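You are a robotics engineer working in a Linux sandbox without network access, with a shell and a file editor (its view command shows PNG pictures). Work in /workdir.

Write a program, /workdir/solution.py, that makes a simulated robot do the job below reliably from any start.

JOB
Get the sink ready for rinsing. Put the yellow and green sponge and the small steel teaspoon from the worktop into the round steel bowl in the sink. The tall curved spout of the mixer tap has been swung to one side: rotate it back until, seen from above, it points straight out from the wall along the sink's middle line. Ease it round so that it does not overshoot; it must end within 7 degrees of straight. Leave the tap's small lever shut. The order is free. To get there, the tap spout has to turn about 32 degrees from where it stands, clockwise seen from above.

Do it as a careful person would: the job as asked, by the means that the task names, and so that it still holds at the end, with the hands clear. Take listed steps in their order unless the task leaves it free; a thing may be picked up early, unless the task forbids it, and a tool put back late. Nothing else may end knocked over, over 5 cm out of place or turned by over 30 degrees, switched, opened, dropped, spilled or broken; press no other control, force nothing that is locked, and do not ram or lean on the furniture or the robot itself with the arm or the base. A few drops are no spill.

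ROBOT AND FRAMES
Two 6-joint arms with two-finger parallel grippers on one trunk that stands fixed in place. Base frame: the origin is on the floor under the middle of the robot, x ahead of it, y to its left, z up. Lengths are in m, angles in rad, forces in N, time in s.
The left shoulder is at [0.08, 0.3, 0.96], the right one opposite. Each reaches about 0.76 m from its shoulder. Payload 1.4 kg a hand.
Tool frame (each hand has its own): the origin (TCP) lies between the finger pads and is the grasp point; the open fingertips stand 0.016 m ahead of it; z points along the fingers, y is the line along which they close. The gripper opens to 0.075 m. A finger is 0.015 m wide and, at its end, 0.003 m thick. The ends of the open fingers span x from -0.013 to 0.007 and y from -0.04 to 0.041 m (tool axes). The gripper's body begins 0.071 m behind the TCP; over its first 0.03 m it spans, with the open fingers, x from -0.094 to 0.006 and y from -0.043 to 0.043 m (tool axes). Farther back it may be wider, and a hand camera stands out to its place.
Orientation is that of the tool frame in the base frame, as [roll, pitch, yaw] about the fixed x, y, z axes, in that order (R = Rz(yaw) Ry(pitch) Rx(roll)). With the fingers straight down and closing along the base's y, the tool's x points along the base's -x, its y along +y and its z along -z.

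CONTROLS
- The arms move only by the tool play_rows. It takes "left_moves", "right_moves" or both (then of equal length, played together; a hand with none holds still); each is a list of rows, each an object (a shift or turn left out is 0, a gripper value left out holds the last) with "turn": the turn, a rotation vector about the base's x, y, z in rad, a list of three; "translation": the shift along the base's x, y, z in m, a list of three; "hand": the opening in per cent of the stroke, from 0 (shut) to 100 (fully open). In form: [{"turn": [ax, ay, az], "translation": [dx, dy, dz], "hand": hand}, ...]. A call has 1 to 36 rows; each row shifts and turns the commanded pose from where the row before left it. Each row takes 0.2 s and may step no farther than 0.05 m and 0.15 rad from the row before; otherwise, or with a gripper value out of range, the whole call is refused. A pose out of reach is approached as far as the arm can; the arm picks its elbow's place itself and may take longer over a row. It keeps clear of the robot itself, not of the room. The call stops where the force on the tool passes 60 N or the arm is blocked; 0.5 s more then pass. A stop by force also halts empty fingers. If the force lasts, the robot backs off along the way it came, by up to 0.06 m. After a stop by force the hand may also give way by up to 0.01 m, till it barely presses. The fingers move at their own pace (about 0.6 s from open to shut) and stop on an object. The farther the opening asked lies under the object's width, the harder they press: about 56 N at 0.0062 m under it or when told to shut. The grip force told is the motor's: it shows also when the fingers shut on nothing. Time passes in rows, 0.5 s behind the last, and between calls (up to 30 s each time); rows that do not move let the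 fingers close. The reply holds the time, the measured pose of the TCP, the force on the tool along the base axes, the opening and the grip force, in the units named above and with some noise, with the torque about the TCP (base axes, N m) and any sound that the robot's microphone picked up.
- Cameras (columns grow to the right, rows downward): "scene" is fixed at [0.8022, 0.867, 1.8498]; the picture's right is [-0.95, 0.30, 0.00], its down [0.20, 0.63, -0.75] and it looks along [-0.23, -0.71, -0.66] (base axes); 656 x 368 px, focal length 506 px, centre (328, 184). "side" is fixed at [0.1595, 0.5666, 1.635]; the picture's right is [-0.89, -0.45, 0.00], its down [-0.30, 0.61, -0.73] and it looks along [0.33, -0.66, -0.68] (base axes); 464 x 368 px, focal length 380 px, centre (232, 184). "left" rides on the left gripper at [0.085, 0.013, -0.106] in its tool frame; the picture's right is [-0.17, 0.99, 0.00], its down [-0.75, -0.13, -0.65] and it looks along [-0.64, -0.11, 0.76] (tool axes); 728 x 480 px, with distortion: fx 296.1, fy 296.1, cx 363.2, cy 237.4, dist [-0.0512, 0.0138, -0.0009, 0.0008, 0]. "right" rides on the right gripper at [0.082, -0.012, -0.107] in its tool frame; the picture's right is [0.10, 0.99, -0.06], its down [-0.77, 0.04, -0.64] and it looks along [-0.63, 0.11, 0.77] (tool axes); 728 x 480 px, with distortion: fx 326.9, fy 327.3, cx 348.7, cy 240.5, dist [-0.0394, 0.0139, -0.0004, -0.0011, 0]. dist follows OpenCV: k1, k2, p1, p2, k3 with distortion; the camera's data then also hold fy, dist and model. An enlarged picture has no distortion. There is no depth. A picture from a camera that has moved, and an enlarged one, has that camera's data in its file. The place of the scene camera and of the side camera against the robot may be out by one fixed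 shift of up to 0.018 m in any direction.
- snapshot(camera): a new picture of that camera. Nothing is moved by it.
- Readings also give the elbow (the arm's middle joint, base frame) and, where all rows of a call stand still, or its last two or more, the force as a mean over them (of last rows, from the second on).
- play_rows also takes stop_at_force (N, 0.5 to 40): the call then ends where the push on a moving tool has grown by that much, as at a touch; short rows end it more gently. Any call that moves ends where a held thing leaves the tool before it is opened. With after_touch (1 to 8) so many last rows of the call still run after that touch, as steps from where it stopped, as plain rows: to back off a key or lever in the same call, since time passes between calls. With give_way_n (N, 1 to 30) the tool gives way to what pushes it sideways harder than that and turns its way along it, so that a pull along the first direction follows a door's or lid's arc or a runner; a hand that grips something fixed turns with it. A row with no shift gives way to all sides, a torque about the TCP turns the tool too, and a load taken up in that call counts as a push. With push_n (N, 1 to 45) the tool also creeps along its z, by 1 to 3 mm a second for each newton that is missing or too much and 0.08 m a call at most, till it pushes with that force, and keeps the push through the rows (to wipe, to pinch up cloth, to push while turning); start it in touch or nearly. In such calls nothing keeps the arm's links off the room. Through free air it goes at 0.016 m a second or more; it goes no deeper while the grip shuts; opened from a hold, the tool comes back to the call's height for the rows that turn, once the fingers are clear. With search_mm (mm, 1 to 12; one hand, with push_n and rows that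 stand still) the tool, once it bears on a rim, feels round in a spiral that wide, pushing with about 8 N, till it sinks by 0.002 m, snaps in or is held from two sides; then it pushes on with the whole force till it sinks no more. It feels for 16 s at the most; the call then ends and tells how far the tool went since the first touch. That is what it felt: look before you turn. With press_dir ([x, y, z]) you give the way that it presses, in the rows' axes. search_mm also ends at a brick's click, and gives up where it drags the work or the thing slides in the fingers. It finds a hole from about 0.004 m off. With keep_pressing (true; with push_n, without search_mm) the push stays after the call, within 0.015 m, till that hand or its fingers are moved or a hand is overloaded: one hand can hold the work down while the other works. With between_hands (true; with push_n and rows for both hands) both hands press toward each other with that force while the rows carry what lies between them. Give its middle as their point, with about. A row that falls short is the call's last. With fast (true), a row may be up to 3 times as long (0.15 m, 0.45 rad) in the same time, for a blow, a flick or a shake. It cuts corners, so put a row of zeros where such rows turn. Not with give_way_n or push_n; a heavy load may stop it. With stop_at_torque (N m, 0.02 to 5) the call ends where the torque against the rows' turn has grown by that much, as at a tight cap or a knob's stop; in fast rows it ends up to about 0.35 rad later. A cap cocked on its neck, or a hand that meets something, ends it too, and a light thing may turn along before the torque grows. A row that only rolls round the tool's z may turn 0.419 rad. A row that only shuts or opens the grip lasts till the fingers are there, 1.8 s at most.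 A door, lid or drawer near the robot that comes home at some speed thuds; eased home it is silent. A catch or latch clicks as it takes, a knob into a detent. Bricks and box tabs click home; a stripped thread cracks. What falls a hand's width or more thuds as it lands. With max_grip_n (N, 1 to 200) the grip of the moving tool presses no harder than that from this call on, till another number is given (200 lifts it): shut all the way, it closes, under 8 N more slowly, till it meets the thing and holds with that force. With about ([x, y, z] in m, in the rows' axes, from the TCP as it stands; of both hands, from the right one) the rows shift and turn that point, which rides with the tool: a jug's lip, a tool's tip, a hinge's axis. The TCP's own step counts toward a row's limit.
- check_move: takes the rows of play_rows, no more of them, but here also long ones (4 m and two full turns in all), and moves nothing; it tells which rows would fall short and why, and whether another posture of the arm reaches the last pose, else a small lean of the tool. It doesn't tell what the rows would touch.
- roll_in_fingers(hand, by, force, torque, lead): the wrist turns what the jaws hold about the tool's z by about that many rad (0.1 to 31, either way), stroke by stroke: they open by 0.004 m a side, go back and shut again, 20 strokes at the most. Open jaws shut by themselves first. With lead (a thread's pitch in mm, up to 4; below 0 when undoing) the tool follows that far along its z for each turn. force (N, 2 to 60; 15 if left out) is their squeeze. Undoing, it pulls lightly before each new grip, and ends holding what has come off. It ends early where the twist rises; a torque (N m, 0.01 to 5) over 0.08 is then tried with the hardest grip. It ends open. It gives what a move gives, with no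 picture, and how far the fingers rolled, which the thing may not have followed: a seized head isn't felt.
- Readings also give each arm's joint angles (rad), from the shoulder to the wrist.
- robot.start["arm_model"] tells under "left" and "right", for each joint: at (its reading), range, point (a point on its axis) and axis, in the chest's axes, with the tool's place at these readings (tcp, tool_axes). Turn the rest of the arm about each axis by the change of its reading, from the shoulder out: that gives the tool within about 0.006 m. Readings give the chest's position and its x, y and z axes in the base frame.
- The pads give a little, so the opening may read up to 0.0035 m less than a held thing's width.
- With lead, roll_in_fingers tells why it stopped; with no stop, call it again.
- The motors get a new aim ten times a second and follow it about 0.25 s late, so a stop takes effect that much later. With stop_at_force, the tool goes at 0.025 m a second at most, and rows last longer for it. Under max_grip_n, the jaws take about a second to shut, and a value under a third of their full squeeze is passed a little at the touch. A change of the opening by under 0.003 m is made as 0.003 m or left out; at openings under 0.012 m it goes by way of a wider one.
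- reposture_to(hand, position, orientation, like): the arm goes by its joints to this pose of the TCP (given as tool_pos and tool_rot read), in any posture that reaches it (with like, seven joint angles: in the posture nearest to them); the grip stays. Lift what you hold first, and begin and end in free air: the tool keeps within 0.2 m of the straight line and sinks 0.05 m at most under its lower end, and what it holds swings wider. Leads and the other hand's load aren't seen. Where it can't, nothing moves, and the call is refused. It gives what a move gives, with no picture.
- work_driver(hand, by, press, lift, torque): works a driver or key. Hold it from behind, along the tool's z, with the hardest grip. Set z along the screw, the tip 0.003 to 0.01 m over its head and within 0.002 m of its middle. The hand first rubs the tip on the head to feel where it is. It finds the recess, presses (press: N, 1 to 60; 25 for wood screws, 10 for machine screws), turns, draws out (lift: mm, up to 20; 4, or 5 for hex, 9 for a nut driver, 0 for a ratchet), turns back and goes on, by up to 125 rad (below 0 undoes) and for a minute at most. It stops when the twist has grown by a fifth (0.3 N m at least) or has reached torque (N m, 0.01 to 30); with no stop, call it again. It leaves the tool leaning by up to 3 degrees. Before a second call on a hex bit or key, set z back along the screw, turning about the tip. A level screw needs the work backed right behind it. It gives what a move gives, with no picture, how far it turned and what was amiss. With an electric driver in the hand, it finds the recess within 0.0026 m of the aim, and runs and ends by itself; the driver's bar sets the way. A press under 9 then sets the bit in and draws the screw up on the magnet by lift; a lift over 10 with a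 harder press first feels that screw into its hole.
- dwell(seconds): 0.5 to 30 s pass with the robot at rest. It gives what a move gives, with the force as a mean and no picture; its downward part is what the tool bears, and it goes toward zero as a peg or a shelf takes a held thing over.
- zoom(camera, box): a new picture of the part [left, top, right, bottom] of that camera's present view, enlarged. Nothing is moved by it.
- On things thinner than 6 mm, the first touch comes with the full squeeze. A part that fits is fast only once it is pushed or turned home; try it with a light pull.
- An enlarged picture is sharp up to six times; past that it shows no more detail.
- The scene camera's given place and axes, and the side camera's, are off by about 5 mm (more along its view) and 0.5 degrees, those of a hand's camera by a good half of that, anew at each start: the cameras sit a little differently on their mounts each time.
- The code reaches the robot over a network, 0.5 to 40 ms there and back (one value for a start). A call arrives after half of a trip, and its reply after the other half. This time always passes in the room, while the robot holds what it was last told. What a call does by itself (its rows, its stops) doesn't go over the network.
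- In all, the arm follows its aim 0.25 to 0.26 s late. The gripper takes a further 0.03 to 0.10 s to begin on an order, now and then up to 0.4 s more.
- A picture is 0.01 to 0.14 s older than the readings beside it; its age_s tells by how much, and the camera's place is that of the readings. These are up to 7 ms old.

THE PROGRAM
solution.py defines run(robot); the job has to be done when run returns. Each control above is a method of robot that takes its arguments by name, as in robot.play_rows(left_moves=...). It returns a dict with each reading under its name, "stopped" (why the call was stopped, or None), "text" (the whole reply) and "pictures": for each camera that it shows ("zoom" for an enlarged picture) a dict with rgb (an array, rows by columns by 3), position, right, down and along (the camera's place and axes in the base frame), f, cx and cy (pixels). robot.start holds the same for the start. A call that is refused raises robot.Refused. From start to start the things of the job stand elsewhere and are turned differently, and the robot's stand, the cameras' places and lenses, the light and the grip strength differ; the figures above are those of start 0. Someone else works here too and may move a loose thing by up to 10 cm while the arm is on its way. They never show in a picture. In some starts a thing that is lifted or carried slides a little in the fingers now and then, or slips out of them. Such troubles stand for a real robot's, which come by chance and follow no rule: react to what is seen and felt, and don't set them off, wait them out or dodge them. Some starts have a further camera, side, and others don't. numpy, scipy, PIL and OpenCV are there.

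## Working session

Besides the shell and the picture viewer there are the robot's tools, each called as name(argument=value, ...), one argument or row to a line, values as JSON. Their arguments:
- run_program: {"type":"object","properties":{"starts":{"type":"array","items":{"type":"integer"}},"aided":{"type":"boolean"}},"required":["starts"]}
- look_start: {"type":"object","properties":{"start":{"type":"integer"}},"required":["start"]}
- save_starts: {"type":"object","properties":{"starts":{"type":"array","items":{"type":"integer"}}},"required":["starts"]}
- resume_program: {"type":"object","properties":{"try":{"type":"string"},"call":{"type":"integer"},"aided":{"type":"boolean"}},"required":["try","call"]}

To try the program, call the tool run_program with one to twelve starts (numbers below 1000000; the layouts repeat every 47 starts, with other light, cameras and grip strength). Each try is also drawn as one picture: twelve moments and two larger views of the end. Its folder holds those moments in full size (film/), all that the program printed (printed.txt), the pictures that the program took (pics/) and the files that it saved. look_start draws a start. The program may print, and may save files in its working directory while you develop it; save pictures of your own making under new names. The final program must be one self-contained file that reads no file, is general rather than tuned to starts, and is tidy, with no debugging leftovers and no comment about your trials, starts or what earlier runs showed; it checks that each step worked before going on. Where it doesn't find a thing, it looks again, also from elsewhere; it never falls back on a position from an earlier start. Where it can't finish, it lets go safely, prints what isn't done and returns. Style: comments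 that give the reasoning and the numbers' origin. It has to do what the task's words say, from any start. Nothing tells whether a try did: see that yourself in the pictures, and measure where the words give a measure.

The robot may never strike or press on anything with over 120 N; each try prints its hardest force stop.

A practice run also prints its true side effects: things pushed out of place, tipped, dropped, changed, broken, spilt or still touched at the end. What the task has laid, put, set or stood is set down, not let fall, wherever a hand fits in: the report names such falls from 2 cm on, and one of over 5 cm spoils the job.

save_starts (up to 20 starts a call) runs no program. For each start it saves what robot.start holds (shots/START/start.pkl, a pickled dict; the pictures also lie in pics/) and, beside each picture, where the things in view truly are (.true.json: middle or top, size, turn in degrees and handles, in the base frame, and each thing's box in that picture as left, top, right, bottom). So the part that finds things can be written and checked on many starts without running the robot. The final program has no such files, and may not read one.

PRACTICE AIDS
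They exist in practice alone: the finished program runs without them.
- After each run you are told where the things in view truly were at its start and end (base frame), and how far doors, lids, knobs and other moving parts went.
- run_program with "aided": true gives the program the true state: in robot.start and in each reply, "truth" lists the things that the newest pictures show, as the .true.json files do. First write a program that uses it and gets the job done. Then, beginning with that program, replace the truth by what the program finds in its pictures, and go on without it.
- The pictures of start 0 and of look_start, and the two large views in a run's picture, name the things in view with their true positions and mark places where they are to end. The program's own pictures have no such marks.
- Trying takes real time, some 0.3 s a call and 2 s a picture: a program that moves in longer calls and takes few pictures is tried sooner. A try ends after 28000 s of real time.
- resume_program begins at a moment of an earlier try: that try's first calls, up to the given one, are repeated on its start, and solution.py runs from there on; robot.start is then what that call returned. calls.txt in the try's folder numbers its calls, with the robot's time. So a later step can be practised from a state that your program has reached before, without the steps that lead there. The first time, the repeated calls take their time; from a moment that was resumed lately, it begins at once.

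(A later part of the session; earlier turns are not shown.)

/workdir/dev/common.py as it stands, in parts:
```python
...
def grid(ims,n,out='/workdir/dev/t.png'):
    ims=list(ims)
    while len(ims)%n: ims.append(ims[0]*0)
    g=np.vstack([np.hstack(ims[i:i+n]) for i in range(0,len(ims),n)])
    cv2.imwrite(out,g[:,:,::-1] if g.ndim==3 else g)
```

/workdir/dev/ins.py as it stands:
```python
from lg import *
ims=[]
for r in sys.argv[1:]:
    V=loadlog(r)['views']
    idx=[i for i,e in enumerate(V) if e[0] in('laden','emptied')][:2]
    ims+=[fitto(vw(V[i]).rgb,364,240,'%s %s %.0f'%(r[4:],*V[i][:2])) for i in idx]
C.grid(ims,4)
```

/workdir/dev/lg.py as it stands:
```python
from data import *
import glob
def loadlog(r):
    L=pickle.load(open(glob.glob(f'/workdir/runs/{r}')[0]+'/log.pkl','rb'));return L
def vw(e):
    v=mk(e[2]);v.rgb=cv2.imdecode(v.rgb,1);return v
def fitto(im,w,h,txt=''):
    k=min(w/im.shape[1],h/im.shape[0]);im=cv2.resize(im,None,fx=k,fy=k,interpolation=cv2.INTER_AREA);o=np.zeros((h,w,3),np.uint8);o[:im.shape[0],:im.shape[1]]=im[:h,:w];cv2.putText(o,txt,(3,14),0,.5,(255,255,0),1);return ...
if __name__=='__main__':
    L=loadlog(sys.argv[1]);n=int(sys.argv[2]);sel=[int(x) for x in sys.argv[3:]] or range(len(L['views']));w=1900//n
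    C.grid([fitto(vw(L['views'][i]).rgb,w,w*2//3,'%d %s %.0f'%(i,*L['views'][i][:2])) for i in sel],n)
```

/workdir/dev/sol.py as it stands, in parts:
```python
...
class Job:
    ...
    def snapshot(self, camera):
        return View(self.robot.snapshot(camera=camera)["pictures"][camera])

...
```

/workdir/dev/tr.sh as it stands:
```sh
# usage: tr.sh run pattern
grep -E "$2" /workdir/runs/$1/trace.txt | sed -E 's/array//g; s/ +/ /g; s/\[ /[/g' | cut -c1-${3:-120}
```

run_program(
  starts=[28,2,60,63,66,69,71,72],
  aided=true,
)

```text
start 28: the program ran to its end; ended at 721 s after 399 calls; force stops 0; side effects: none; picture: runs/025_start28/film.png
truly, at the start (base frame, m): sponge middle [0.433, -0.091, 0.958]; steel mixing bowl middle [0.637, 0.253, 0.831], turned 133.0 degrees; teaspoon middle [0.573, -0.241, 0.949], turned 113.0 degrees; tap spout middle [0.826, 0.264, 1.221], turned to 32.0 degrees (shut 0.0, open 60.0); dish brush middle [0.47, -0.437, 0.961], turned -75.0 degrees
truly, at the end (base frame, m): sponge middle [0.63, 0.254, 0.788]; steel mixing bowl middle [0.637, 0.253, 0.831], turned 133.0 degrees; teaspoon middle [0.622, 0.268, 0.809], turned 133.0 degrees; tap spout middle [0.812, 0.303, 1.221], turned to 1.6 degrees (shut 0.0, open 60.0); dish brush middle [0.47, -0.437, 0.961], turned -75.0 degrees
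truly, parts that move: tap spout turns from 0 (shut) to 60 (open) degrees: 32 at the start, 1.6 to 32 on the way, 1.6 at the end; kettle switch turns from 0 (shut) to 14 (open) degrees: 0 at the start, 0 to 0 on the way, 0 at the end; spray bottle trigger turns from 0 (shut) to 20 (open) degrees: -0 at the start, -0 to -0 on the way, -0 at the end; top drawer slides from 0 (shut) to 487 (open) mm: 0 at the start, 0 to 0 on the way, 0 at the end; kettle lid turns from 0 (shut) to 82 (open) degrees: -0 at the start, -0 to -0 on the way, -0 at the end; tap lever turns from 0 (shut) to 40 (open) degrees: 0 at the start, 0 to 0 on the way, 0 at the end; second drawer slides from 0 (shut) to 487 (open) mm: 0 at the start, 0 to 0 on the way, 0 at the end; washing-up liquid pump slides from 0 (shut) to 13 (open) mm: -0 at the start, -0 to -0 on the way, -0 at the end
Setback: the right arm was stopped: stopped in row 9 (right hand): the held thing left the tool; the commanded pose is now the measured one.
Setback: the right arm was stopped: stopped in row 12 (right hand): the held thing left the tool; the commanded pose is now the measured one.
Setback: the left arm was stopped: stopped in row 11 (left hand): the held thing left the tool; the commanded pose is now the measured one.
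Done: sponge and teaspoon lie in the bowl, and the spout stands 2.0 degrees off straight.

start 2: the program ran to its end; ended at 536 s after 254 calls; force stops 0; side effects: sponge was let fall 5 cm into its place; picture: runs/025_start2/film.png
truly, at the start (base frame, m): sponge middle [0.483, -0.146, 0.907]; steel mixing bowl middle [0.658, 0.182, 0.786], turned 179.0 degrees; teaspoon middle [0.645, -0.214, 0.898], turned 38.0 degrees; tap spout middle [0.842, 0.194, 1.156], turned to 32.0 degrees (shut 0.0, open 60.0); dish brush middle [0.563, -0.517, 0.91], turned -106.0 degrees; top drawer middle [0.668, -0.407, 0.763], slid to 0.0 (shut 0.0, open 0.463)
truly, at the end (base frame, m): sponge middle [0.662, 0.187, 0.746]; steel mixing bowl middle [0.658, 0.182, 0.786], turned 179.0 degrees; teaspoon middle [0.653, 0.205, 0.769], turned -42.0 degrees; tap spout middle [0.827, 0.232, 1.156], turned to 1.0 degrees (shut 0.0, open 60.0); dish brush middle [0.563, -0.517, 0.91], turned -106.0 degrees
truly, parts that move: tap spout turns from 0 (shut) to 60 (open) degrees: 32 at the start, 1 to 32.6 on the way, 1 at the end; top drawer slides from 0 (shut) to 463 (open) mm: 0 at the start, 0 to 0 on the way, 0 at the end; kettle switch turns from 0 (shut) to 14 (open) degrees: 0 at the start, 0 to 0 on the way, 0 at the end; spray bottle trigger turns from 0 (shut) to 20 (open) degrees: -0 at the start, -0 to -0 on the way, -0 at the end; washing-up liquid pump slides from 0 (shut) to 13 (open) mm: -0 at the start, -0 to -0 on the way, -0 at the end; kettle lid turns from 0 (shut) to 82 (open) degrees: -0 at the start, -0 to -0 on the way, -0 at the end; tap lever turns from 0 (shut) to 40 (open) degrees: 0 at the start, 0 to 0 on the way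, 0 at the end; right sink cupboard door turns from 0 (shut) to 94 (open) degrees: 0 at the start, 0 to 0 on the way, 0 at the end
Setback: the right hand does not see the teaspoon where it was.
Done: sponge and teaspoon lie in the bowl, and the spout stands 1.5 degrees off straight.

start 60: the program ran to its end; ended at 555 s after 293 calls; force stops 0; side effects: none; picture: runs/025_start60/film.png
truly, at the start (base frame, m): sponge middle [0.412, -0.246, 0.92]; steel mixing bowl middle [0.68, 0.122, 0.799], turned -43.0 degrees; teaspoon middle [0.539, -0.336, 0.911], turned -144.0 degrees; tap spout middle [0.835, 0.075, 1.172], turned to 32.0 degrees (shut 0.0, open 60.0); dish brush middle [0.35, -0.575, 0.924], turned -93.0 degrees; kettle switch middle [0.584, -0.568, 0.942], turned to 0.0 degrees (shut 0.0, open 14.0); top drawer middle [0.536, -0.482, 0.775], slid to 0.0 (shut 0.0, open 0.467); kettle base plug middle [0.518, -0.769, 1.072], turned 173.0 degrees; kettle base cord middle [0.57, -0.711, 0.936]
truly, at the end (base frame, m): sponge middle [0.67, 0.13, 0.759]; steel mixing bowl middle [0.678, 0.123, 0.799], turned -42.0 degrees; teaspoon middle [0.678, 0.144, 0.78], turned -63.0 degrees; tap spout middle [0.828, 0.113, 1.172], turned to 2.2 degrees (shut 0.0, open 60.0); dish brush middle [0.35, -0.575, 0.924], turned -93.0 degrees; top drawer middle [0.536, -0.482, 0.775], slid to 0.0 (shut 0.0, open 0.467); spray bottle trigger middle [0.665, -0.292, 1.126], turned to -0.0 degrees (shut 0.0, open 20.0)
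truly, parts that move: tap spout turns from 0 (shut) to 60 (open) degrees: 32 at the start, 2.2 to 32.7 on the way, 2.2 at the end; kettle switch turns from 0 (shut) to 14 (open) degrees: 0 at the start, 0 to 0 on the way, 0 at the end; top drawer slides from 0 (shut) to 467 (open) mm: 0 at the start, 0 to 0 on the way, 0 at the end; spray bottle trigger turns from 0 (shut) to 20 (open) degrees: -0 at the start, -0 to -0 on the way, -0 at the end; kettle lid turns from 0 (shut) to 82 (open) degrees: -0 at the start, -0 to -0 on the way, -0 at the end; washing-up liquid pump slides from 0 (shut) to 13 (open) mm: -0 at the start, -0 to -0 on the way, -0 at the end; tap lever turns from 0 (shut) to 40 (open) degrees: 0 at the start, 0 to 0 on the way, 0 at the end; second drawer slides from 0 (shut) to 467 (open) mm: 0 at the start, 0 to 0 on the way, 0 at the end
Done: sponge and teaspoon lie in the bowl, and the spout stands 2.0 degrees off straight.

start 63: the program ran to its end; ended at 721 s after 351 calls; force stops 0; side effects: none; picture: runs/025_start63/film.png
truly, at the start (base frame, m): sponge middle [0.417, -0.275, 0.901]; steel mixing bowl middle [0.681, 0.085, 0.78], turned 170.0 degrees; teaspoon middle [0.474, -0.392, 0.892], turned -143.0 degrees; tap spout middle [0.857, 0.021, 1.152], turned to 32.0 degrees (shut 0.0, open 60.0); dish brush middle [0.441, -0.575, 0.904], turned -143.0 degrees; top drawer middle [0.563, -0.535, 0.757], slid to 0.0 (shut 0.0, open 0.465); kettle switch middle [0.611, -0.62, 0.923], turned to 0.0 degrees (shut 0.0, open 14.0); second drawer middle [0.563, -0.535, 0.616], slid to 0.0 (shut 0.0, open 0.465); kettle base cord middle [0.599, -0.762, 0.917]
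truly, at the end (base frame, m): sponge middle [0.681, 0.087, 0.739]; steel mixing bowl middle [0.677, 0.087, 0.78], turned 170.0 degrees; teaspoon middle [0.686, 0.112, 0.758], turned 133.0 degrees; tap spout middle [0.849, 0.058, 1.152], turned to 2.9 degrees (shut 0.0, open 60.0); dish brush middle [0.441, -0.575, 0.904], turned -143.0 degrees; spray bottle middle [0.668, -0.353, 1.017], turned -115.0 degrees
truly, parts that move: tap spout turns from 0 (shut) to 60 (open) degrees: 32 at the start, 2.9 to 32 on the way, 2.9 at the end; top drawer slides from 0 (shut) to 465 (open) mm: 0 at the start, 0 to 0 on the way, 0 at the end; kettle switch turns from 0 (shut) to 14 (open) degrees: 0 at the start, 0 to 0 on the way, 0 at the end; second drawer slides from 0 (shut) to 465 (open) mm: 0 at the start, 0 to 0 on the way, 0 at the end; spray bottle trigger turns from 0 (shut) to 20 (open) degrees: -0 at the start, -0 to -0 on the way, -0 at the end; kettle lid turns from 0 (shut) to 82 (open) degrees: -0 at the start, -0 to -0 on the way, -0 at the end; washing-up liquid pump slides from 0 (shut) to 13 (open) mm: -0 at the start, -0 to -0 on the way, -0 at the end; tap lever turns from 0 (shut) to 40 (open) degrees: 0 at the start, 0 to 0 on the way, 0 at the end
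Setback: the left hand does not see the sponge where it was.
Setback: something holds the left hand back.
Done: sponge and teaspoon lie in the bowl, and the spout stands 3.0 degrees off straight.

start 66: the program ran to its end; ended at 458 s after 234 calls; force stops 0; side effects: none; picture: runs/025_start66/film.png
truly, at the start (base frame, m): sponge middle [0.45, -0.086, 0.937]; steel mixing bowl middle [0.612, 0.289, 0.811], turned 56.0 degrees; teaspoon middle [0.558, -0.274, 0.928], turned -21.0 degrees; tap spout middle [0.817, 0.241, 1.199], turned to 32.0 degrees (shut 0.0, open 60.0); dish brush middle [0.486, -0.519, 0.94], turned -44.0 degrees; top drawer middle [0.613, -0.382, 0.787], slid to 0.0 (shut 0.0, open 0.485); kettle switch middle [0.677, -0.461, 0.96], turned to 0.0 degrees (shut 0.0, open 14.0); second drawer middle [0.613, -0.382, 0.64], slid to 0.0 (shut 0.0, open 0.485)
truly, at the end (base frame, m): sponge middle [0.599, 0.302, 0.774]; steel mixing bowl middle [0.612, 0.289, 0.811], turned 56.0 degrees; teaspoon middle [0.598, 0.309, 0.796], turned -54.0 degrees; tap spout middle [0.803, 0.28, 1.199], turned to 1.3 degrees (shut 0.0, open 60.0); dish brush middle [0.486, -0.519, 0.94], turned -44.0 degrees
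truly, parts that move: tap spout turns from 0 (shut) to 60 (open) degrees: 32 at the start, 1.3 to 33.7 on the way, 1.3 at the end; top drawer slides from 0 (shut) to 485 (open) mm: 0 at the start, 0 to 0 on the way, 0 at the end; kettle switch turns from 0 (shut) to 14 (open) degrees: 0 at the start, 0 to 0 on the way, 0 at the end; second drawer slides from 0 (shut) to 485 (open) mm: 0 at the start, 0 to 0 on the way, 0 at the end; spray bottle trigger turns from 0 (shut) to 20 (open) degrees: -0 at the start, -0 to -0 on the way, -0 at the end; kettle lid turns from 0 (shut) to 82 (open) degrees: -0 at the start, -0 to -0 on the way, -0 at the end; washing-up liquid pump slides from 0 (shut) to 13 (open) mm: -0 at the start, -0 to -0 on the way, -0 at the end; tap lever turns from 0 (shut) to 40 (open) degrees: 0 at the start, 0 to 0 on the way, 0 at the end
Done: sponge and teaspoon lie in the bowl, and the spout stands 2.0 degrees off straight.

start 69: the program ran to its end; ended at 727 s after 307 calls; force stops 0; side effects: none; picture: runs/025_start69/film.png
truly, at the start (base frame, m): sponge middle [0.478, 0.097, 0.93]; steel mixing bowl middle [0.663, 0.395, 0.806], turned -63.0 degrees; teaspoon middle [0.737, -0.014, 0.921], turned 17.0 degrees; tap spout middle [0.826, 0.463, 1.186], turned to 32.0 degrees (shut 0.0, open 60.0); dish brush middle [0.569, -0.312, 0.933], turned -59.0 degrees; top drawer middle [0.658, -0.156, 0.782], slid to 0.0 (shut 0.0, open 0.475); kettle switch middle [0.725, -0.231, 0.952], turned to 0.0 degrees (shut 0.0, open 14.0); kettle base cord middle [0.744, -0.375, 0.946]
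truly, at the end (base frame, m): sponge middle [0.667, 0.407, 0.768]; steel mixing bowl middle [0.663, 0.395, 0.806], turned -63.0 degrees; teaspoon middle [0.833, -0.007, 0.921], turned 16.0 degrees; tap spout middle [0.81, 0.502, 1.186], turned to 0.9 degrees (shut 0.0, open 60.0); dish brush middle [0.569, -0.312, 0.933], turned -59.0 degrees
truly, parts that move: tap spout turns from 0 (shut) to 60 (open) degrees: 32 at the start, 0.9 to 32.7 on the way, 0.9 at the end; top drawer slides from 0 (shut) to 475 (open) mm: 0 at the start, 0 to 0 on the way, 0 at the end; kettle switch turns from 0 (shut) to 14 (open) degrees: 0 at the start, 0 to 0 on the way, 0 at the end; kettle lid turns from 0 (shut) to 82 (open) degrees: -0 at the start, -0 to -0 on the way, -0 at the end; spray bottle trigger turns from 0 (shut) to 20 (open) degrees: -0 at the start, -0 to -0 on the way, -0 at the end; second drawer slides from 0 (shut) to 475 (open) mm: 0 at the start, 0 to 0 on the way, 0 at the end; tap lever turns from 0 (shut) to 40 (open) degrees: 0 at the start, 0 to 0 on the way, 0 at the end; washing-up liquid pump slides from 0 (shut) to 13 (open) mm: -0 at the start, -0 to -0 on the way, -0 at the end
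Setback: no hand can safely get at the teaspoon.
Setback: no hand can safely get at the teaspoon.
Setback: no hand can safely get at the teaspoon.
Setback: no hand can safely get at the teaspoon.
Setback: no hand can safely get at the teaspoon.
Setback: no hand can safely get at the teaspoon.
Setback: no hand can safely get at the teaspoon.
Setback: no hand can safely get at the teaspoon.
Setback: no hand can safely get at the teaspoon.
Setback: no hand can safely get at the teaspoon.
Not done with the teaspoon: the teaspoon is not seen in the bowl.

start 71: the program ran to its end; ended at 1043 s after 592 calls; force stops 0; side effects: none; picture: runs/025_start71/film.png
truly, at the start (base frame, m): sponge middle [0.39, -0.205, 0.952]; steel mixing bowl middle [0.705, 0.099, 0.825], turned -93.0 degrees; teaspoon middle [0.557, -0.288, 0.943], turned -92.0 degrees; tap spout middle [0.836, 0.085, 1.216], turned to 32.0 degrees (shut 0.0, open 60.0); dish brush middle [0.365, -0.555, 0.955], turned -95.0 degrees; top drawer middle [0.554, -0.513, 0.8], slid to 0.0 (shut 0.0, open 0.489); kettle switch middle [0.608, -0.6, 0.975], turned to 0.0 degrees (shut 0.0, open 14.0); spray bottle middle [0.641, -0.275, 1.074], turned -131.0 degrees
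truly, at the end (base frame, m): sponge middle [0.691, 0.119, 0.79]; steel mixing bowl middle [0.702, 0.099, 0.825], turned -93.0 degrees; teaspoon middle [0.584, -0.297, 0.944], turned -111.0 degrees; tap spout middle [0.827, 0.125, 1.216], turned to 2.0 degrees (shut 0.0, open 60.0); dish brush middle [0.365, -0.555, 0.955], turned -95.0 degrees; spray bottle middle [0.641, -0.275, 1.074], turned -131.0 degrees; top drawer middle [0.554, -0.513, 0.8], slid to 0.0 (shut 0.0, open 0.489)
truly, parts that move: tap spout turns from 0 (shut) to 60 (open) degrees: 32 at the start, 2 to 32.6 on the way, 2 at the end; top drawer slides from 0 (shut) to 489 (open) mm: 0 at the start, 0 to 0 on the way, 0 at the end; kettle switch turns from 0 (shut) to 14 (open) degrees: 0 at the start, 0 to 0 on the way, 0 at the end; spray bottle trigger turns from 0 (shut) to 20 (open) degrees: -0 at the start, -0 to -0 on the way, -0 at the end; kettle lid turns from 0 (shut) to 82 (open) degrees: -0 at the start, -0 to -0 on the way, -0 at the end; second drawer slides from 0 (shut) to 489 (open) mm: 0 at the start, 0 to 0 on the way, 0 at the end; washing-up liquid pump slides from 0 (shut) to 13 (open) mm: -0 at the start, -0 to -0 on the way, -0 at the end; tap lever turns from 0 (shut) to 40 (open) degrees: 0 at the start, 0 to 0 on the way, 0 at the end
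Setback: the teaspoon is not in the right hand.
Setback: the teaspoon was not found on the worktop.
Setback: the teaspoon was not found on the worktop.
Setback: the teaspoon was not found on the worktop.
Setback: the teaspoon was not found on the worktop.
Setback: the teaspoon was not found on the worktop.
Setback: the teaspoon does not stay where it was seen.
Setback: the teaspoon was not found on the worktop.
Setback: the teaspoon was not found on the worktop.
Setback: the teaspoon was not found on the worktop.
Not done with the teaspoon: the teaspoon is not seen in the bowl.

start 72: the program ran to its end; ended at 578 s after 273 calls; force stops 0; side effects: none; picture: runs/025_start72/film.png
truly, at the start (base frame, m): sponge middle [0.439, -0.168, 0.919]; steel mixing bowl middle [0.662, 0.2, 0.795], turned -96.0 degrees; teaspoon middle [0.528, -0.233, 0.91], turned -82.0 degrees; tap spout middle [0.864, 0.111, 1.175], turned to 32.0 degrees (shut 0.0, open 60.0); dish brush middle [0.477, -0.474, 0.923], turned -136.0 degrees; top drawer middle [0.604, -0.476, 0.771], slid to 0.0 (shut 0.0, open 0.475); spray bottle middle [0.693, -0.264, 1.038], turned -129.0 degrees; second drawer middle [0.604, -0.476, 0.628], slid to 0.0 (shut 0.0, open 0.475)
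truly, at the end (base frame, m): sponge middle [0.647, 0.224, 0.763]; steel mixing bowl middle [0.657, 0.201, 0.795], turned -96.0 degrees; teaspoon middle [0.636, 0.213, 0.783], turned -67.0 degrees; tap spout middle [0.854, 0.151, 1.175], turned to 1.4 degrees (shut 0.0, open 60.0); dish brush middle [0.477, -0.474, 0.923], turned -136.0 degrees
truly, parts that move: tap spout turns from 0 (shut) to 60 (open) degrees: 32 at the start, 1.4 to 32.1 on the way, 1.4 at the end; top drawer slides from 0 (shut) to 475 (open) mm: 0 at the start, 0 to 0 on the way, 0 at the end; second drawer slides from 0 (shut) to 475 (open) mm: 0 at the start, 0 to 0 on the way, 0 at the end; spray bottle trigger turns from 0 (shut) to 20 (open) degrees: -0 at the start, -0 to -0 on the way, -0 at the end; washing-up liquid pump slides from 0 (shut) to 13 (open) mm: -0 at the start, -0 to -0 on the way, -0 at the end; kettle lid turns from 0 (shut) to 82 (open) degrees: -0 at the start, -0 to -0 on the way, -0 at the end; kettle switch turns from 0 (shut) to 14 (open) degrees: 0 at the start, 0 to 0 on the way, 0 at the end; tap lever turns from 0 (shut) to 40 (open) degrees: 0 at the start, 0 to 0 on the way, 0 at the end
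Done: sponge and teaspoon lie in the bowl, and the spout stands 1.5 degrees off straight.
```

```bash
cd /workdir; sort -k2 -n /tmp/mem.log | tail -2; for s in 28 2 60 63 66 69 71 72; do echo "== $s"; bash dev/tr.sh 025_start$s "insight|STOP|real" 140; done; bash dev/tr.sh 025_start71 "find teasp|choose teasp|fingers" 150 | sed -n 4,36p
```

```text
03:36:26 2950 1034
03:36:56 2954 1030
== 28
 180 insight False 7202 12632 0.18
 255 STOP at [-356.9 -484.8 38. ]
 337 STOP at [-367.1 -473.4 52.1]
 531 STOP at [-476.9 -336.5 67.9]
 721 real 1678s 569 MB
== 2
 178 insight True 681 8761 0.96
 203 insight False 2468 13301 0.00
 536 real 1224s 435 MB
== 60
 189 insight False 15875 19559 0.03
 279 insight False 0 5092 0.00
 554 real 1346s 573 MB
== 63
 185 insight False 16327 14975 0.28
 314 insight False 0 8918 0.00
 721 real 1701s 451 MB
== 66
 179 insight False 3627 12542 0.00
 458 real 1157s 557 MB
== 69
 189 insight False 58941 34897 0.46
 726 real 1718s 399 MB
== 71
 199 insight False 0 3942 0.00
 273 STOP at [-304.9 -393.4 24.8]
1043 real 2145s 551 MB
== 72
 185 insight False 30226 22544 0.33
 271 insight False 0 9274 0.00
 578 real 1309s 454 MB
 134 fingers left 75 200 miss [2.5 -0.1 2.8] 0.9 F [1. -1.6 1.8] w 75.1 0.1
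 150 fingers left 75 200 miss [-1.4 -0.9 0.4] 0.2 F [0.8 1. 2.2] w 75.1 0.1
 159 fingers left 0 4 miss [0.1 -2.5 -0.8] 0.4 F [0.6 -0.4 1.7] w 58.5 2.5
 193 fingers left 75 200 miss [1.4 1.5 2.5] 0.3 F [0.4 0.4 -0.1] w 75.1 0.0
 210 find teaspoon (([-309.9, -418.1]), -90) err [-0.8 -5.1] [1.02, 0.98, 0.47]
 210 find teaspoon (([-310.9, -417.6]), -90) err [-1.8 -4.6] [0.62, 0.58, 0.32]
 210 choose teaspoon right relay 1.8 along -4 pitch -15 lean -18
 239 fingers right 50 200 miss [0.6 -0.1 -0.5] 0.1 F [0.7 0.4 -1.8] w 50.0 0.1
 247 find teaspoon (([-307.9, -412.6]), -90) err [1.2 0.4] [0.95, 0.94, 0.93]
 257 find teaspoon (([-307.9, -410.7]), -90) err [1.2 2.3] [0.81, 0.8, 0.8]
 264 fingers right 26 200 miss [1.3 1.9 -2.2] 0.4 F [5.2 2.5 2.1] w 25.9 0.0
 273 fingers right 0 30 miss [3.2 -0. 10.2] 1.5 F [-1.2 -0.7 -0.3] w 0.0 5.8
 280 fingers right 26 200 miss [1.5 -1.2 9. ] 1.6 F [0. -0.2 -0.6] w 25.9 0.0
 286 find teaspoon None [0.86, 0.37, 0.32]
 296 find teaspoon None [0.37, 0.32, 0.31]
 296 find teaspoon None [0.53, 0.36, 0.26]
 315 find teaspoon None [0.37, 0.32, 0.31]
 315 find teaspoon None [0.53, 0.36, 0.26]
 315 find teaspoon None [0.36, 0.35, 0.31]
 340 find teaspoon None [0.37, 0.32, 0.31]
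 340 find teaspoon None [0.53, 0.36, 0.26]
 340 find teaspoon None [0.36, 0.35, 0.31]
 340 find teaspoon None [0.38, 0.37, 0.33]
 363 find teaspoon None [0.86, 0.35, 0.27]
 372 find teaspoon None [0.35, 0.27, 0.24]
 372 find teaspoon None [0.29, 0.27, 0.26]
 391 find teaspoon None [0.35, 0.27, 0.24]
 391 find teaspoon None [0.29, 0.27, 0.26]
 391 find teaspoon None [0.5, 0.37, 0.31]
 415 find teaspoon None [0.35, 0.27, 0.24]
 415 find teaspoon None [0.29, 0.27, 0.26]
 415 find teaspoon None [0.5, 0.37, 0.31]
 415 find teaspoon None [0.4, 0.37, 0.35]
```

```bash
cd /workdir/dev; python ins.py 025_start2 025_start66; awk '$1>=125 && $1<=200' ../runs/025_start2/trace.txt | sed -E 's/ +/ /g' | cut -c1-120
```

```text
 126 steer left [0. 0. 0.] miss [-0.6 0.8 -8.5] 1.2 F [ 4.8 -6.4 1.8] w 75.0
 128 steer left [ 0.6 -0.8 8.5] miss [-0.2 0. 0.7] 0.2 F [ 4.5 -5.1 1.6] w 75.0
 128 speckle [ 0.1 -0.4 -0.2] [ 0.3 0. -0.2] sd 0.2
 128 cal left 6 [-8.9 13.2 3.1 13.5 -2.2] [ 0.9 0.3 -0.2 2.1 0.5 -1.2]
 128 find sponge (array([-458.3, -349.9]), 132) err [ 2. -2.6] []
 131 fingers left 75 200 miss [-0.2 0. 0.7] 0.2 F [ 4.3 -5.3 0.9] w 75.0 0.1
 133 steer left [ 0.6 -0.8 8.5] miss [-1.5 -0.9 7. ] 0.6 F [ 1.4 -2.9 0.8] w 75.0
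 135 steer left [2.1 0.1 1.5] miss [ 0.4 -1.4 9.1] 1.1 F [ 0.8 -0.3 1.1] w 75.0
 136 steer left [ 1.7 1.5 -7.6] miss [ 0.2 0.5 -0.5] 0.3 F [-3.7 3.7 -0.5] w 75.0
 138 steer left [ 1.5 1. -7.1] miss [-0.1 -1. 3.2] 0.2 F [-1.1 -0.1 1. ] w 75.0
 141 fingers left 0 4 miss [-0.5 -0.5 -1.1] 0.3 F [-2.6 3.6 -0.6] w 55.3 3.1
 145 follow left 0.04 miss [ 0.4 0.8 -1.8] 0.3 F [-1.6 3. -2.7] w 55.3
 145 release 1.3 fall 13 [-16.5 15.8] [18.9 -8.8 39.5]
 145 detour left 1.4 vs 1.1
 155 follow left 0.1 miss [0. 1.9 6.2] 0.7 F [-2.3 0.2 0.4] w 55.3
 155 bowl [-252. -35.7 -171.5] 0.016
 158 follow left 0.1 miss [-0.6 3.4 5.4] 0.7 F [-8.3 1.9 -2.5] w 55.3
 160 steer left [0. 0. 0.] miss [-0.1 2.2 10.9] 0.6 F [-0.6 1.5 1. ] w 55.3
 163 steer left [ 0.1 -2.2 -10.9] miss [ 0.4 0.5 -2.9] 0.2 F [1.2 0.3 1.7] w 55.3
 165 steer left [-0.3 -2.7 -8. ] miss [-1.8 0.3 -1.9] 0.5 F [-14.2 3.1 -0.6] w 55.3
 166 steer left [ 1.5 -3. -6.1] miss [ 1.7 -1.9 0.3] 0.4 F [1.4 0.7 2.2] w 55.3
 168 steer left [-0.2 -1.1 -6.5] miss [-0.4 0.4 0.6] 0.1 F [-1.5 0.7 1. ] w 55.3
 170 steer left [ 0.3 -1.5 -7.1] miss [-0.1 -0.2 0.7] 0.1 F [-6.1 2.5 1.4] w 55.3
 172 fingers left 75 200 miss [0. 0.8 1. ] 0.2 F [ 1.4 -0.1 0.2] w 75.0 0.1
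 175 follow left 0.04 miss [-2.5 -1.4 -8.6] 0.9 F [ 7. -2. -0.9] w 75.0
 178 follow left 0.04 miss [ -2.7 -1.9 -10.8] 1.4 F [ 0.9 -0.8 -1.2] w 75.0
 178 insight True 681 8761 0.96
 180 steer left [0. 0. 0.] miss [-1. 0. 8.7] 0.6 F [0.5 0.5 2.1] w 75.0
 183 steer left [ 1. -0. -8.7] miss [ 0.4 1. -0.9] 0.2 F [-4.8 0.9 0.3] w 75.0
 184 steer left [ 0.6 -1. -7.8] miss [-1.3 0.4 -0.8] 0.6 F [-6.1 0.2 0.6] w 75.0
 186 steer left [ 1.9 -1.4 -7. ] miss [ 0.5 -0.2 0.1] 0.4 F [-7.6 2.2 1.3] w 75.0
 188 steer left [ 1.4 -1.2 -7.2] miss [-1. 0.1 -0.6] 0.2 F [-7.4 1.7 0.3] w 75.0
 190 steer left [ 2.5 -1.3 -6.6] miss [ 1.9 -0.8 1.2] 0.4 F [-6.6 0.6 0.5] w 75.0
 195 fingers left 0 4 miss [ 3.2 -1.5 -1.1] 0.2 F [-2. 1.1 -0.4] w 23.3 2.1
 197 fingers left 75 200 miss [ 1.6 -1.6 -3.9] 0.2 F [ 4.3 -0.8 -1.1] w 75.0 0.0
 199 follow left 0.04 miss [-3. -2.5 -7.7] 1.0 F [ 8.5 -2.3 -0.4] w 75.0
```

View /workdir/dev/t.png

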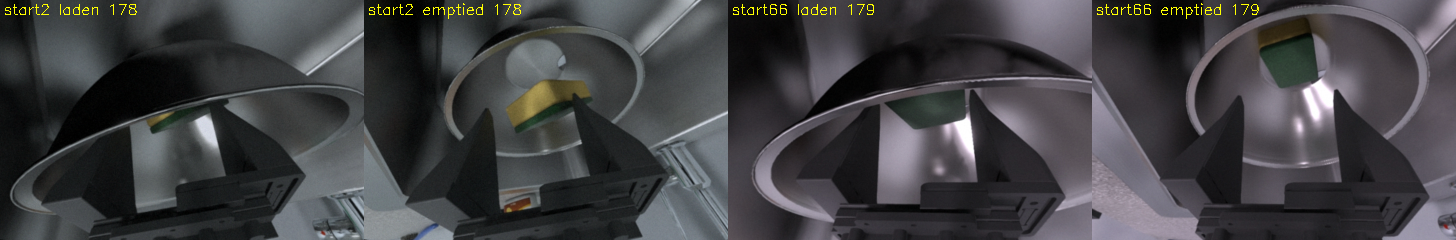

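```bash
cd /workdir/dev; cat > t_x.py <<'E'
from lg import *
from PIL import Image
V=loadlog('025_start2')['views']
ims=[]
for e in V:
    if e[0]=='emptied' and e[1]<180: ims.append(fitto(np.clip(vw(e).rgb[120:300,260:500]*1.5,0,255).astype('uint8'),600,450,'stuck'))
    if e[0]=='left' and 127<e[1]<129: ims.append(fitto(vw(e).rgb,600,450,'before'))
    if 120<e[1]<210: print(e[0],e[1],{k:v for k,v in e[3]['sponge'].items() if k not in('box',)})
ims.append(fitto(np.array(Image.open('/workdir/runs/017_start2/pics/104_zoom.png').convert('RGB')),600,450,'old'))
C.grid(ims,3)
E
python t_x.py; grep -n "max_grip" ../runs/025_start2/calls.txt | head -8 | cut -c1-200; sed -n 80,112p ../runs/025_start2/calls.txt | cut -c1-120; bash tr.sh 025_start2 "choose sp"; bash tr.sh 016_start2 "choose sp"
```

```text
left 122.3 {'name': 'sponge', 'centre': [0.483, -0.146, 0.907], 'corners': [[0.535, -0.154, 0.894], [0.471, -0.095, 0.894], [0.432, -0.138, 0.894], [0.496, -0.197, 0.907]], 'top_z': 0.922}
left 128.4 {'name': 'sponge', 'centre': [0.483, -0.146, 0.907], 'corners': [[0.535, -0.154, 0.894], [0.471, -0.095, 0.894], [0.432, -0.138, 0.894], [0.496, -0.197, 0.907]], 'top_z': 0.922}
laden 178.3 {'name': 'sponge', 'centre': [0.635, 0.215, 0.849], 'corners': [[0.683, 0.24, 0.845], [0.594, 0.248, 0.863], [0.586, 0.191, 0.853], [0.675, 0.183, 0.835]], 'top_z': 0.886}
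emptied 178.3 {'name': 'sponge', 'centre': [0.635, 0.215, 0.849], 'corners': [[0.683, 0.24, 0.845], [0.594, 0.248, 0.863], [0.586, 0.191, 0.853], [0.675, 0.183, 0.835]], 'top_z': 0.886}
laden 202.8 {'name': 'sponge', 'centre': [0.662, 0.188, 0.746], 'corners': [[0.71, 0.166, 0.758], [0.7, 0.225, 0.736], [0.614, 0.209, 0.734], [0.624, 0.151, 0.757]], 'top_z': 0.763}
emptied 202.8 {'name': 'sponge', 'centre': [0.662, 0.188, 0.746], 'corners': [[0.71, 0.166, 0.758], [0.7, 0.225, 0.736], [0.614, 0.209, 0.734], [0.624, 0.151, 0.757]], 'top_z': 0.763}
scene+ 208.8 {'name': 'sponge', 'centre': [0.662, 0.188, 0.746], 'corners': [[0.71, 0.166, 0.758], [0.7, 0.225, 0.736], [0.614, 0.209, 0.734], [0.624, 0.151, 0.757]], 'top_z': 0.763}
80 174.6 s play_rows
81 174.6 s snapshot
82 178.3 s play_rows
83 178.3 s snapshot
84 180.5 s play_rows
85 182.6 s play_rows
86 184.5 s play_rows
87 186.4 s play_rows
88 188.4 s play_rows
89 190.3 s play_rows
90 195.0 s play_rows
91 196.7 s play_rows
92 199.0 s play_rows
93 199.0 s snapshot
94 202.8 s play_rows
95 202.8 s snapshot
96 208.8 s play_rows
97 208.8 s snapshot
98 208.8 s zoom
99 208.8 s zoom
100 208.8 s zoom
101 208.8 s zoom
102 208.9 s zoom
103 208.9 s zoom
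104 208.9 s zoom
105 208.9 s zoom
106 208.9 s zoom
107 213.6 s play_rows
108 213.6 s snapshot
109 214.9 s zoom
110 214.9 s zoom
111 214.9 s zoom
112 214.9 s zoom
 96 choose sponge left direct 1.8 along 22 pitch 41 lean 5
 98 choose sponge left direct 2.1 along 19 pitch 34 lean -7
```

View /workdir/dev/t.png

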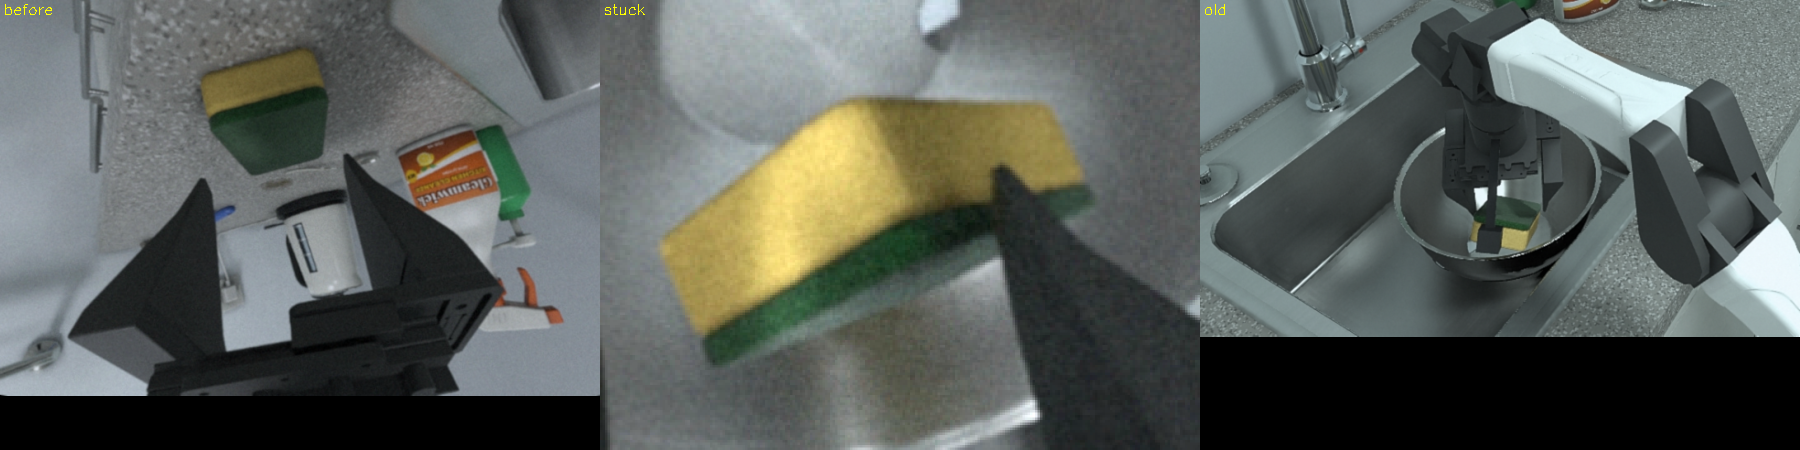

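```bash
cd /workdir; sed -n 62,80p runs/025_start2/calls.txt | tr '\n' ';'; cat > solution.py <<'E'
import numpy as np
def run(robot):
    def rows(rs,**k): return robot.play_rows(left_moves=rs,**k)
    def sp():
        return np.array([t['centre'] for t in robot.snapshot(camera='left')['truth'] if t['name']=='sponge'][0])
    p0=sp(); print(p0, robot.start['left_tool_pos'])
    for f in (1,2,3,4,4,8,8,15):
        r=rows([{'hand':0},{},{},{}],max_grip_n=f); w=r['left_width'],r['left_grasp_force']
        rows([{'translation':[0,0,.006]}]*6+[{}]*20); p1=sp()
        r=rows([{'translation':[0,0,-.006]}]*6+[{}]*2); w2=r['left_width']
        rows([{'hand':100},{},{},{}],max_grip_n=200)
        rows([{'translation':[0,0,.008]}]*7+[{}]*2); p2=sp()
        r=rows([{'translation':[0,0,-.008]}]*7+[{}]*2)
        print(f,w,w2,'lifted',np.round((p1-p0)*1e3),'after',np.round((p2-p0)*1e3),r['left_tool_pos'],r['clock'])
E
```

```text
62 128.4 s snapshot;63 131.2 s play_rows;64 132.9 s play_rows;65 134.8 s play_rows;66 136.5 s play_rows;67 138.2 s play_rows;68 140.6 s play_rows;69 145.1 s play_rows;70 155.2 s play_rows;71 155.2 s snapshot;72 158.4 s play_rows;73 160.5 s play_rows;74 162.7 s play_rows;75 164.6 s play_rows;76 166.5 s play_rows;77 168.4 s play_rows;78 170.3 s play_rows;79 172.3 s play_rows;80 174.6 s play_rows;
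```

resume_program(
  try="025_start2",
  call=67,
  aided=true,
)

```text
start 2: the program ran to its end; ended at 276 s after 65 calls; force stops 0; side effects: the hand isn't clear of sponge; picture: runs/026_start2/film.png
truly, at the start (base frame, m): sponge middle [0.483, -0.146, 0.907]; steel mixing bowl middle [0.658, 0.182, 0.786], turned 179.0 degrees; teaspoon middle [0.645, -0.214, 0.898], turned 38.0 degrees; tap spout middle [0.842, 0.194, 1.156], turned to 32.0 degrees (shut 0.0, open 60.0); dish brush middle [0.563, -0.517, 0.91], turned -106.0 degrees; top drawer middle [0.668, -0.407, 0.763], slid to 0.0 (shut 0.0, open 0.463)
truly, at the end (base frame, m): sponge middle [0.491, -0.148, 0.907]; steel mixing bowl middle [0.658, 0.182, 0.786], turned 179.0 degrees; teaspoon middle [0.645, -0.214, 0.898], turned 38.0 degrees; tap spout middle [0.842, 0.194, 1.156], turned to 32.0 degrees (shut 0.0, open 60.0); spray bottle middle [0.76, -0.117, 1.022], turned -111.0 degrees; spray bottle trigger middle [0.773, -0.083, 1.11], turned to -0.0 degrees (shut 0.0, open 20.0); top drawer middle [0.668, -0.407, 0.763], slid to 0.0 (shut 0.0, open 0.463); washing-up liquid middle [0.869, -0.077, 0.962], turned -51.0 degrees; dish brush middle [0.563, -0.517, 0.91], turned -106.0 degrees; washing-up liquid pump middle [0.86, -0.084, 1.065], slid to -0.0 (shut 0.0, open 0.013); kettle switch middle [0.732, -0.481, 0.928], turned to 0.0 degrees (shut 0.0, open 14.0)
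truly, parts that move: tap spout turns from 0 (shut) to 60 (open) degrees: 32 at the start, 32 to 32 on the way, 32 at the end; top drawer slides from 0 (shut) to 463 (open) mm: 0 at the start, 0 to 0 on the way, 0 at the end; kettle switch turns from 0 (shut) to 14 (open) degrees: 0 at the start, 0 to 0 on the way, 0 at the end; spray bottle trigger turns from 0 (shut) to 20 (open) degrees: -0 at the start, -0 to -0 on the way, -0 at the end; washing-up liquid pump slides from 0 (shut) to 13 (open) mm: -0 at the start, -0 to -0 on the way, -0 at the end; kettle lid turns from 0 (shut) to 82 (open) degrees: -0 at the start, -0 to -0 on the way, -0 at the end
[ 0.483 -0.146  0.907] [0.4596, -0.1353, 0.9262]
1 (0.0604, 1.6) 0.0604 lifted [ 0. -2. 35.] after [ 0. -2.  0.] [0.4596, -0.1345, 0.9207] 154.8
2 (0.0604, 1.7) 0.0604 lifted [ 0. -3. 34.] after [ 0. -1.  0.] [0.4597, -0.1339, 0.9184] 170.9
3 (0.0576, 2.6) 0.0576 lifted [-1. -1. 32.] after [ 0. -1.  0.] [0.4589, -0.1336, 0.9185] 187.9
4 (0.0575, 2.8) 0.0575 lifted [-1. -2. 33.] after [-1. -1.  0.] [0.4595, -0.1343, 0.9186] 204.4
4 (0.0576, 2.6) 0.0542 lifted [ 0.  0. 28.] after [2. 1. 0.] [0.4615, -0.1313, 0.9185] 221.6
8 (0.0485, 4.4) 0.0454 lifted [ 5.  1. 35.] after [4. 1. 0.] [0.4606, -0.132, 0.9186] 238.7
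8 (0.0485, 5.1) 0.0454 lifted [ 4.  0. 32.] after [5. 0. 0.] [0.4609, -0.1325, 0.9187] 256.9
15 (0.0326, 9.4) 0.0313 lifted [ 7. -1. 30.] after [ 8. -2.  0.] [0.4613, -0.1325, 0.9187] 276.3
```

```bash
cd /workdir; cat > solution.py <<'E'
import numpy as np
def run(robot):
    def rows(rs,**k): return robot.play_rows(left_moves=rs,**k)
    def sp():
        return np.array([t['centre'] for t in robot.zoom(camera='left',box=[240,100,540,320])['truth'] if t['name']=='sponge'])
    print(sp(), robot.start['left_tool_pos'])
    rows([{'hand':100},{},{},{},{},{}],max_grip_n=200)
    print(sp())
E
```

```text
(no output)
```

resume_program(
  try="025_start2",
  call=76,
  aided=true,
)

```text
start 2: the program ran to its end; ended at 168 s after 3 calls; force stops 0; side effects: the hand isn't clear of sponge; sponge was let fall 3 cm into its place; picture: runs/027_start2/film.png
truly, at the start (base frame, m): sponge middle [0.483, -0.146, 0.907]; steel mixing bowl middle [0.658, 0.182, 0.786], turned 179.0 degrees; teaspoon middle [0.645, -0.214, 0.898], turned 38.0 degrees; tap spout middle [0.842, 0.194, 1.156], turned to 32.0 degrees (shut 0.0, open 60.0); dish brush middle [0.563, -0.517, 0.91], turned -106.0 degrees; top drawer middle [0.668, -0.407, 0.763], slid to 0.0 (shut 0.0, open 0.463)
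truly, at the end (base frame, m): sponge middle [0.64, 0.201, 0.755]; steel mixing bowl middle [0.658, 0.182, 0.786], turned 179.0 degrees; teaspoon middle [0.645, -0.214, 0.898], turned 38.0 degrees; tap spout middle [0.842, 0.194, 1.156], turned to 32.0 degrees (shut 0.0, open 60.0); tap lever middle [0.908, 0.182, 0.961], turned to 0.0 degrees (shut 0.0, open 40.0); plug middle [0.884, 0.414, 0.906], turned -81.0 degrees; spray bottle middle [0.76, -0.117, 1.022], turned -111.0 degrees; washing-up liquid middle [0.869, -0.077, 0.962], turned -51.0 degrees; dish brush middle [0.563, -0.517, 0.91], turned -106.0 degrees
truly, parts that move: tap spout turns from 0 (shut) to 60 (open) degrees: 32 at the start, 32 to 32 on the way, 32 at the end; top drawer slides from 0 (shut) to 463 (open) mm: 0 at the start, 0 to 0 on the way, 0 at the end; spray bottle trigger turns from 0 (shut) to 20 (open) degrees: -0 at the start, -0 to -0 on the way, -0 at the end; washing-up liquid pump slides from 0 (shut) to 13 (open) mm: -0 at the start, -0 to -0 on the way, -0 at the end; kettle switch turns from 0 (shut) to 14 (open) degrees: 0 at the start, 0 to 0 on the way, 0 at the end; tap lever turns from 0 (shut) to 40 (open) degrees: 0 at the start, 0 to 0 on the way, 0 at the end
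[[0.633 0.2   0.792]] [0.6169, 0.2137, 0.8135]
[[0.64  0.201 0.755]]
```

```bash
cd /workdir; cat > solution.py <<'E'
import numpy as np
def run(robot):
    def rows(rs,**k): return robot.play_rows(left_moves=rs,**k)
    def sp():
        for c in ('left','scene'):
            for t in robot.snapshot(camera=c)['truth']:
                if t['name']=='sponge': return np.array(t['centre'])
        return np.zeros(3)
    from scipy.spatial.transform import Rotation as R
    z=R.from_euler('xyz',robot.start['left_tool_rot']).as_matrix()[:,2]
    def go(d,n=7): return rows([{'translation':list(z*d/n)}]*n+[{}]*2)
    p0=sp(); print(p0, robot.start['left_tool_pos'])
    r=go(.039); print('down',np.round((sp()-p0)*1e3),r['left_tool_pos'],r['left_width'])
    for f in (0,4,4,4,8,8,2,2,2):
        if f:
            r=rows([{'hand':0},{},{},{}],max_grip_n=f); w=r['left_width'],r['left_grasp_force']
            go(-.03); p1=sp(); r=go(.042); print(f,w,'lifted',np.round((p1-p0)*1e3),'down',np.round((sp()-p0)*1e3),r['left_tool_pos'],r['left_width'],end=' ')
        rows([{'hand':100},{},{},{}],max_grip_n=200); p1=sp()
        go(-.07,9); p2=sp()
        print('opened',np.round((p1-p0)*1e3),'after',np.round((p2-p0)*1e3))
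        go(.058,9)
E
```

```text
(no output)
```

resume_program(
  try="025_start2",
  call=76,
  aided=true,
)

```text
start 2: the program ran to its end; ended at 324 s after 88 calls; force stops 0; side effects: the hand isn't clear of sponge; picture: runs/028_start2/film.png
truly, at the start (base frame, m): sponge middle [0.483, -0.146, 0.907]; steel mixing bowl middle [0.658, 0.182, 0.786], turned 179.0 degrees; teaspoon middle [0.645, -0.214, 0.898], turned 38.0 degrees; tap spout middle [0.842, 0.194, 1.156], turned to 32.0 degrees (shut 0.0, open 60.0); dish brush middle [0.563, -0.517, 0.91], turned -106.0 degrees; top drawer middle [0.668, -0.407, 0.763], slid to 0.0 (shut 0.0, open 0.463)
truly, at the end (base frame, m): sponge middle [0.651, 0.183, 0.745]; steel mixing bowl middle [0.658, 0.182, 0.786], turned 179.0 degrees; teaspoon middle [0.645, -0.214, 0.898], turned 38.0 degrees; tap spout middle [0.842, 0.194, 1.156], turned to 32.0 degrees (shut 0.0, open 60.0); tap lever middle [0.908, 0.182, 0.961], turned to 0.0 degrees (shut 0.0, open 40.0); plug middle [0.884, 0.414, 0.906], turned -81.0 degrees; spray bottle middle [0.76, -0.117, 1.022], turned -111.0 degrees; washing-up liquid middle [0.869, -0.077, 0.962], turned -51.0 degrees; dish brush middle [0.563, -0.517, 0.91], turned -106.0 degrees
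truly, parts that move: tap spout turns from 0 (shut) to 60 (open) degrees: 32 at the start, 32 to 32 on the way, 32 at the end; top drawer slides from 0 (shut) to 463 (open) mm: 0 at the start, 0 to 0 on the way, 0 at the end; tap lever turns from 0 (shut) to 40 (open) degrees: 0 at the start, 0 to 0 on the way, 0 at the end; right sink cupboard door turns from 0 (shut) to 94 (open) degrees: 0 at the start, 0 to 0 on the way, 0 at the end; left sink cupboard door turns from 0 (shut) to 94 (open) degrees: 0 at the start, 0 to 0 on the way, 0 at the end; spray bottle trigger turns from 0 (shut) to 20 (open) degrees: -0 at the start, -0 to -0 on the way, -0 at the end
[0.633 0.2   0.792] [0.6169, 0.2137, 0.8135]
down [ 14.  -8. -34.] [0.6313, 0.2053, 0.7791] 0.0553
opened [ 13.  -7. -42.] after [10.  2. -1.]
4 (0.0, 46.1) lifted [ 23. -14. -47.] down [ 23. -14. -47.] [0.6331, 0.2055, 0.7805] 0.0 opened [ 10. -18. -33.] after [ 25. -12. -47.]
4 (0.0005, 0.0) lifted [ 25. -12. -47.] down [ 25. -13. -47.] [0.6326, 0.2056, 0.7811] 0.0005 opened [  9. -23. -34.] after [ 26. -16. -47.]
4 (0.0, 20.5) lifted [ 26. -16. -47.] down [ 26. -16. -47.] [0.6339, 0.206, 0.7809] 0.0 opened [ 17. -15. -41.] after [ 15. -13. -45.]
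8 (0.0002, 0.2) lifted [ 17. -17. -47.] down [ 17. -17. -47.] [0.634, 0.2056, 0.7808] 0.0002 opened [ 17. -17. -47.] after [ 17. -17. -47.]
8 (0.0, 0.0) lifted [ 17. -17. -47.] down [ 17. -17. -47.] [0.634, 0.2056, 0.7814] 0.0 opened [ 17. -17. -47.] after [ 17. -17. -47.]
2 (0.0, 21.8) lifted [ 17. -17. -47.] down [ 17. -17. -47.] [0.6351, 0.2062, 0.7819] 0.0 opened [ 17. -17. -47.] after [ 17. -17. -47.]
2 (0.0, 0.0) lifted [ 17. -17. -47.] down [ 17. -17. -47.] [0.6347, 0.2053, 0.7819] 0.0 opened [ 17. -17. -47.] after [ 17. -17. -47.]
2 (0.0, 0.1) lifted [ 17. -17. -47.] down [ 17. -17. -47.] [0.6368, 0.2064, 0.7839] 0.0 opened [ 18. -17. -47.] after [ 18. -17. -47.]
```

```bash
cd /workdir; cat > solution.py <<'E'
import numpy as np
def run(robot):
    def rows(rs,**k): return robot.play_rows(left_moves=rs,**k)
    def sp():
        for c in ('left','scene'):
            for t in robot.snapshot(camera=c)['truth']:
                if t['name']=='sponge': return np.array(t['centre'])
        return np.zeros(3)
    from scipy.spatial.transform import Rotation as R
    z=R.from_euler('xyz',robot.start['left_tool_rot']).as_matrix()[:,2]
    def go(d,n=7): return rows([{'translation':list(z*d/n)}]*n+[{}]*2)
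    p0=sp(); h0=np.array(robot.start['left_tool_pos'])
    def show(t,r): print(t,np.round((sp()-p0)*1e3),np.round((r['left_tool_pos']-h0)*1e3),r['left_width'],r['left_grasp_force'])
    show('eased',rows([{'hand':58.6/.75},{},{},{}],max_grip_n=200))
    show('down',go(.039))
    show('opened',rows([{'hand':100},{},{},{}],max_grip_n=200))
    for i in range(3): show('up',go(-.024,3))
E
```

```text
(no output)
```

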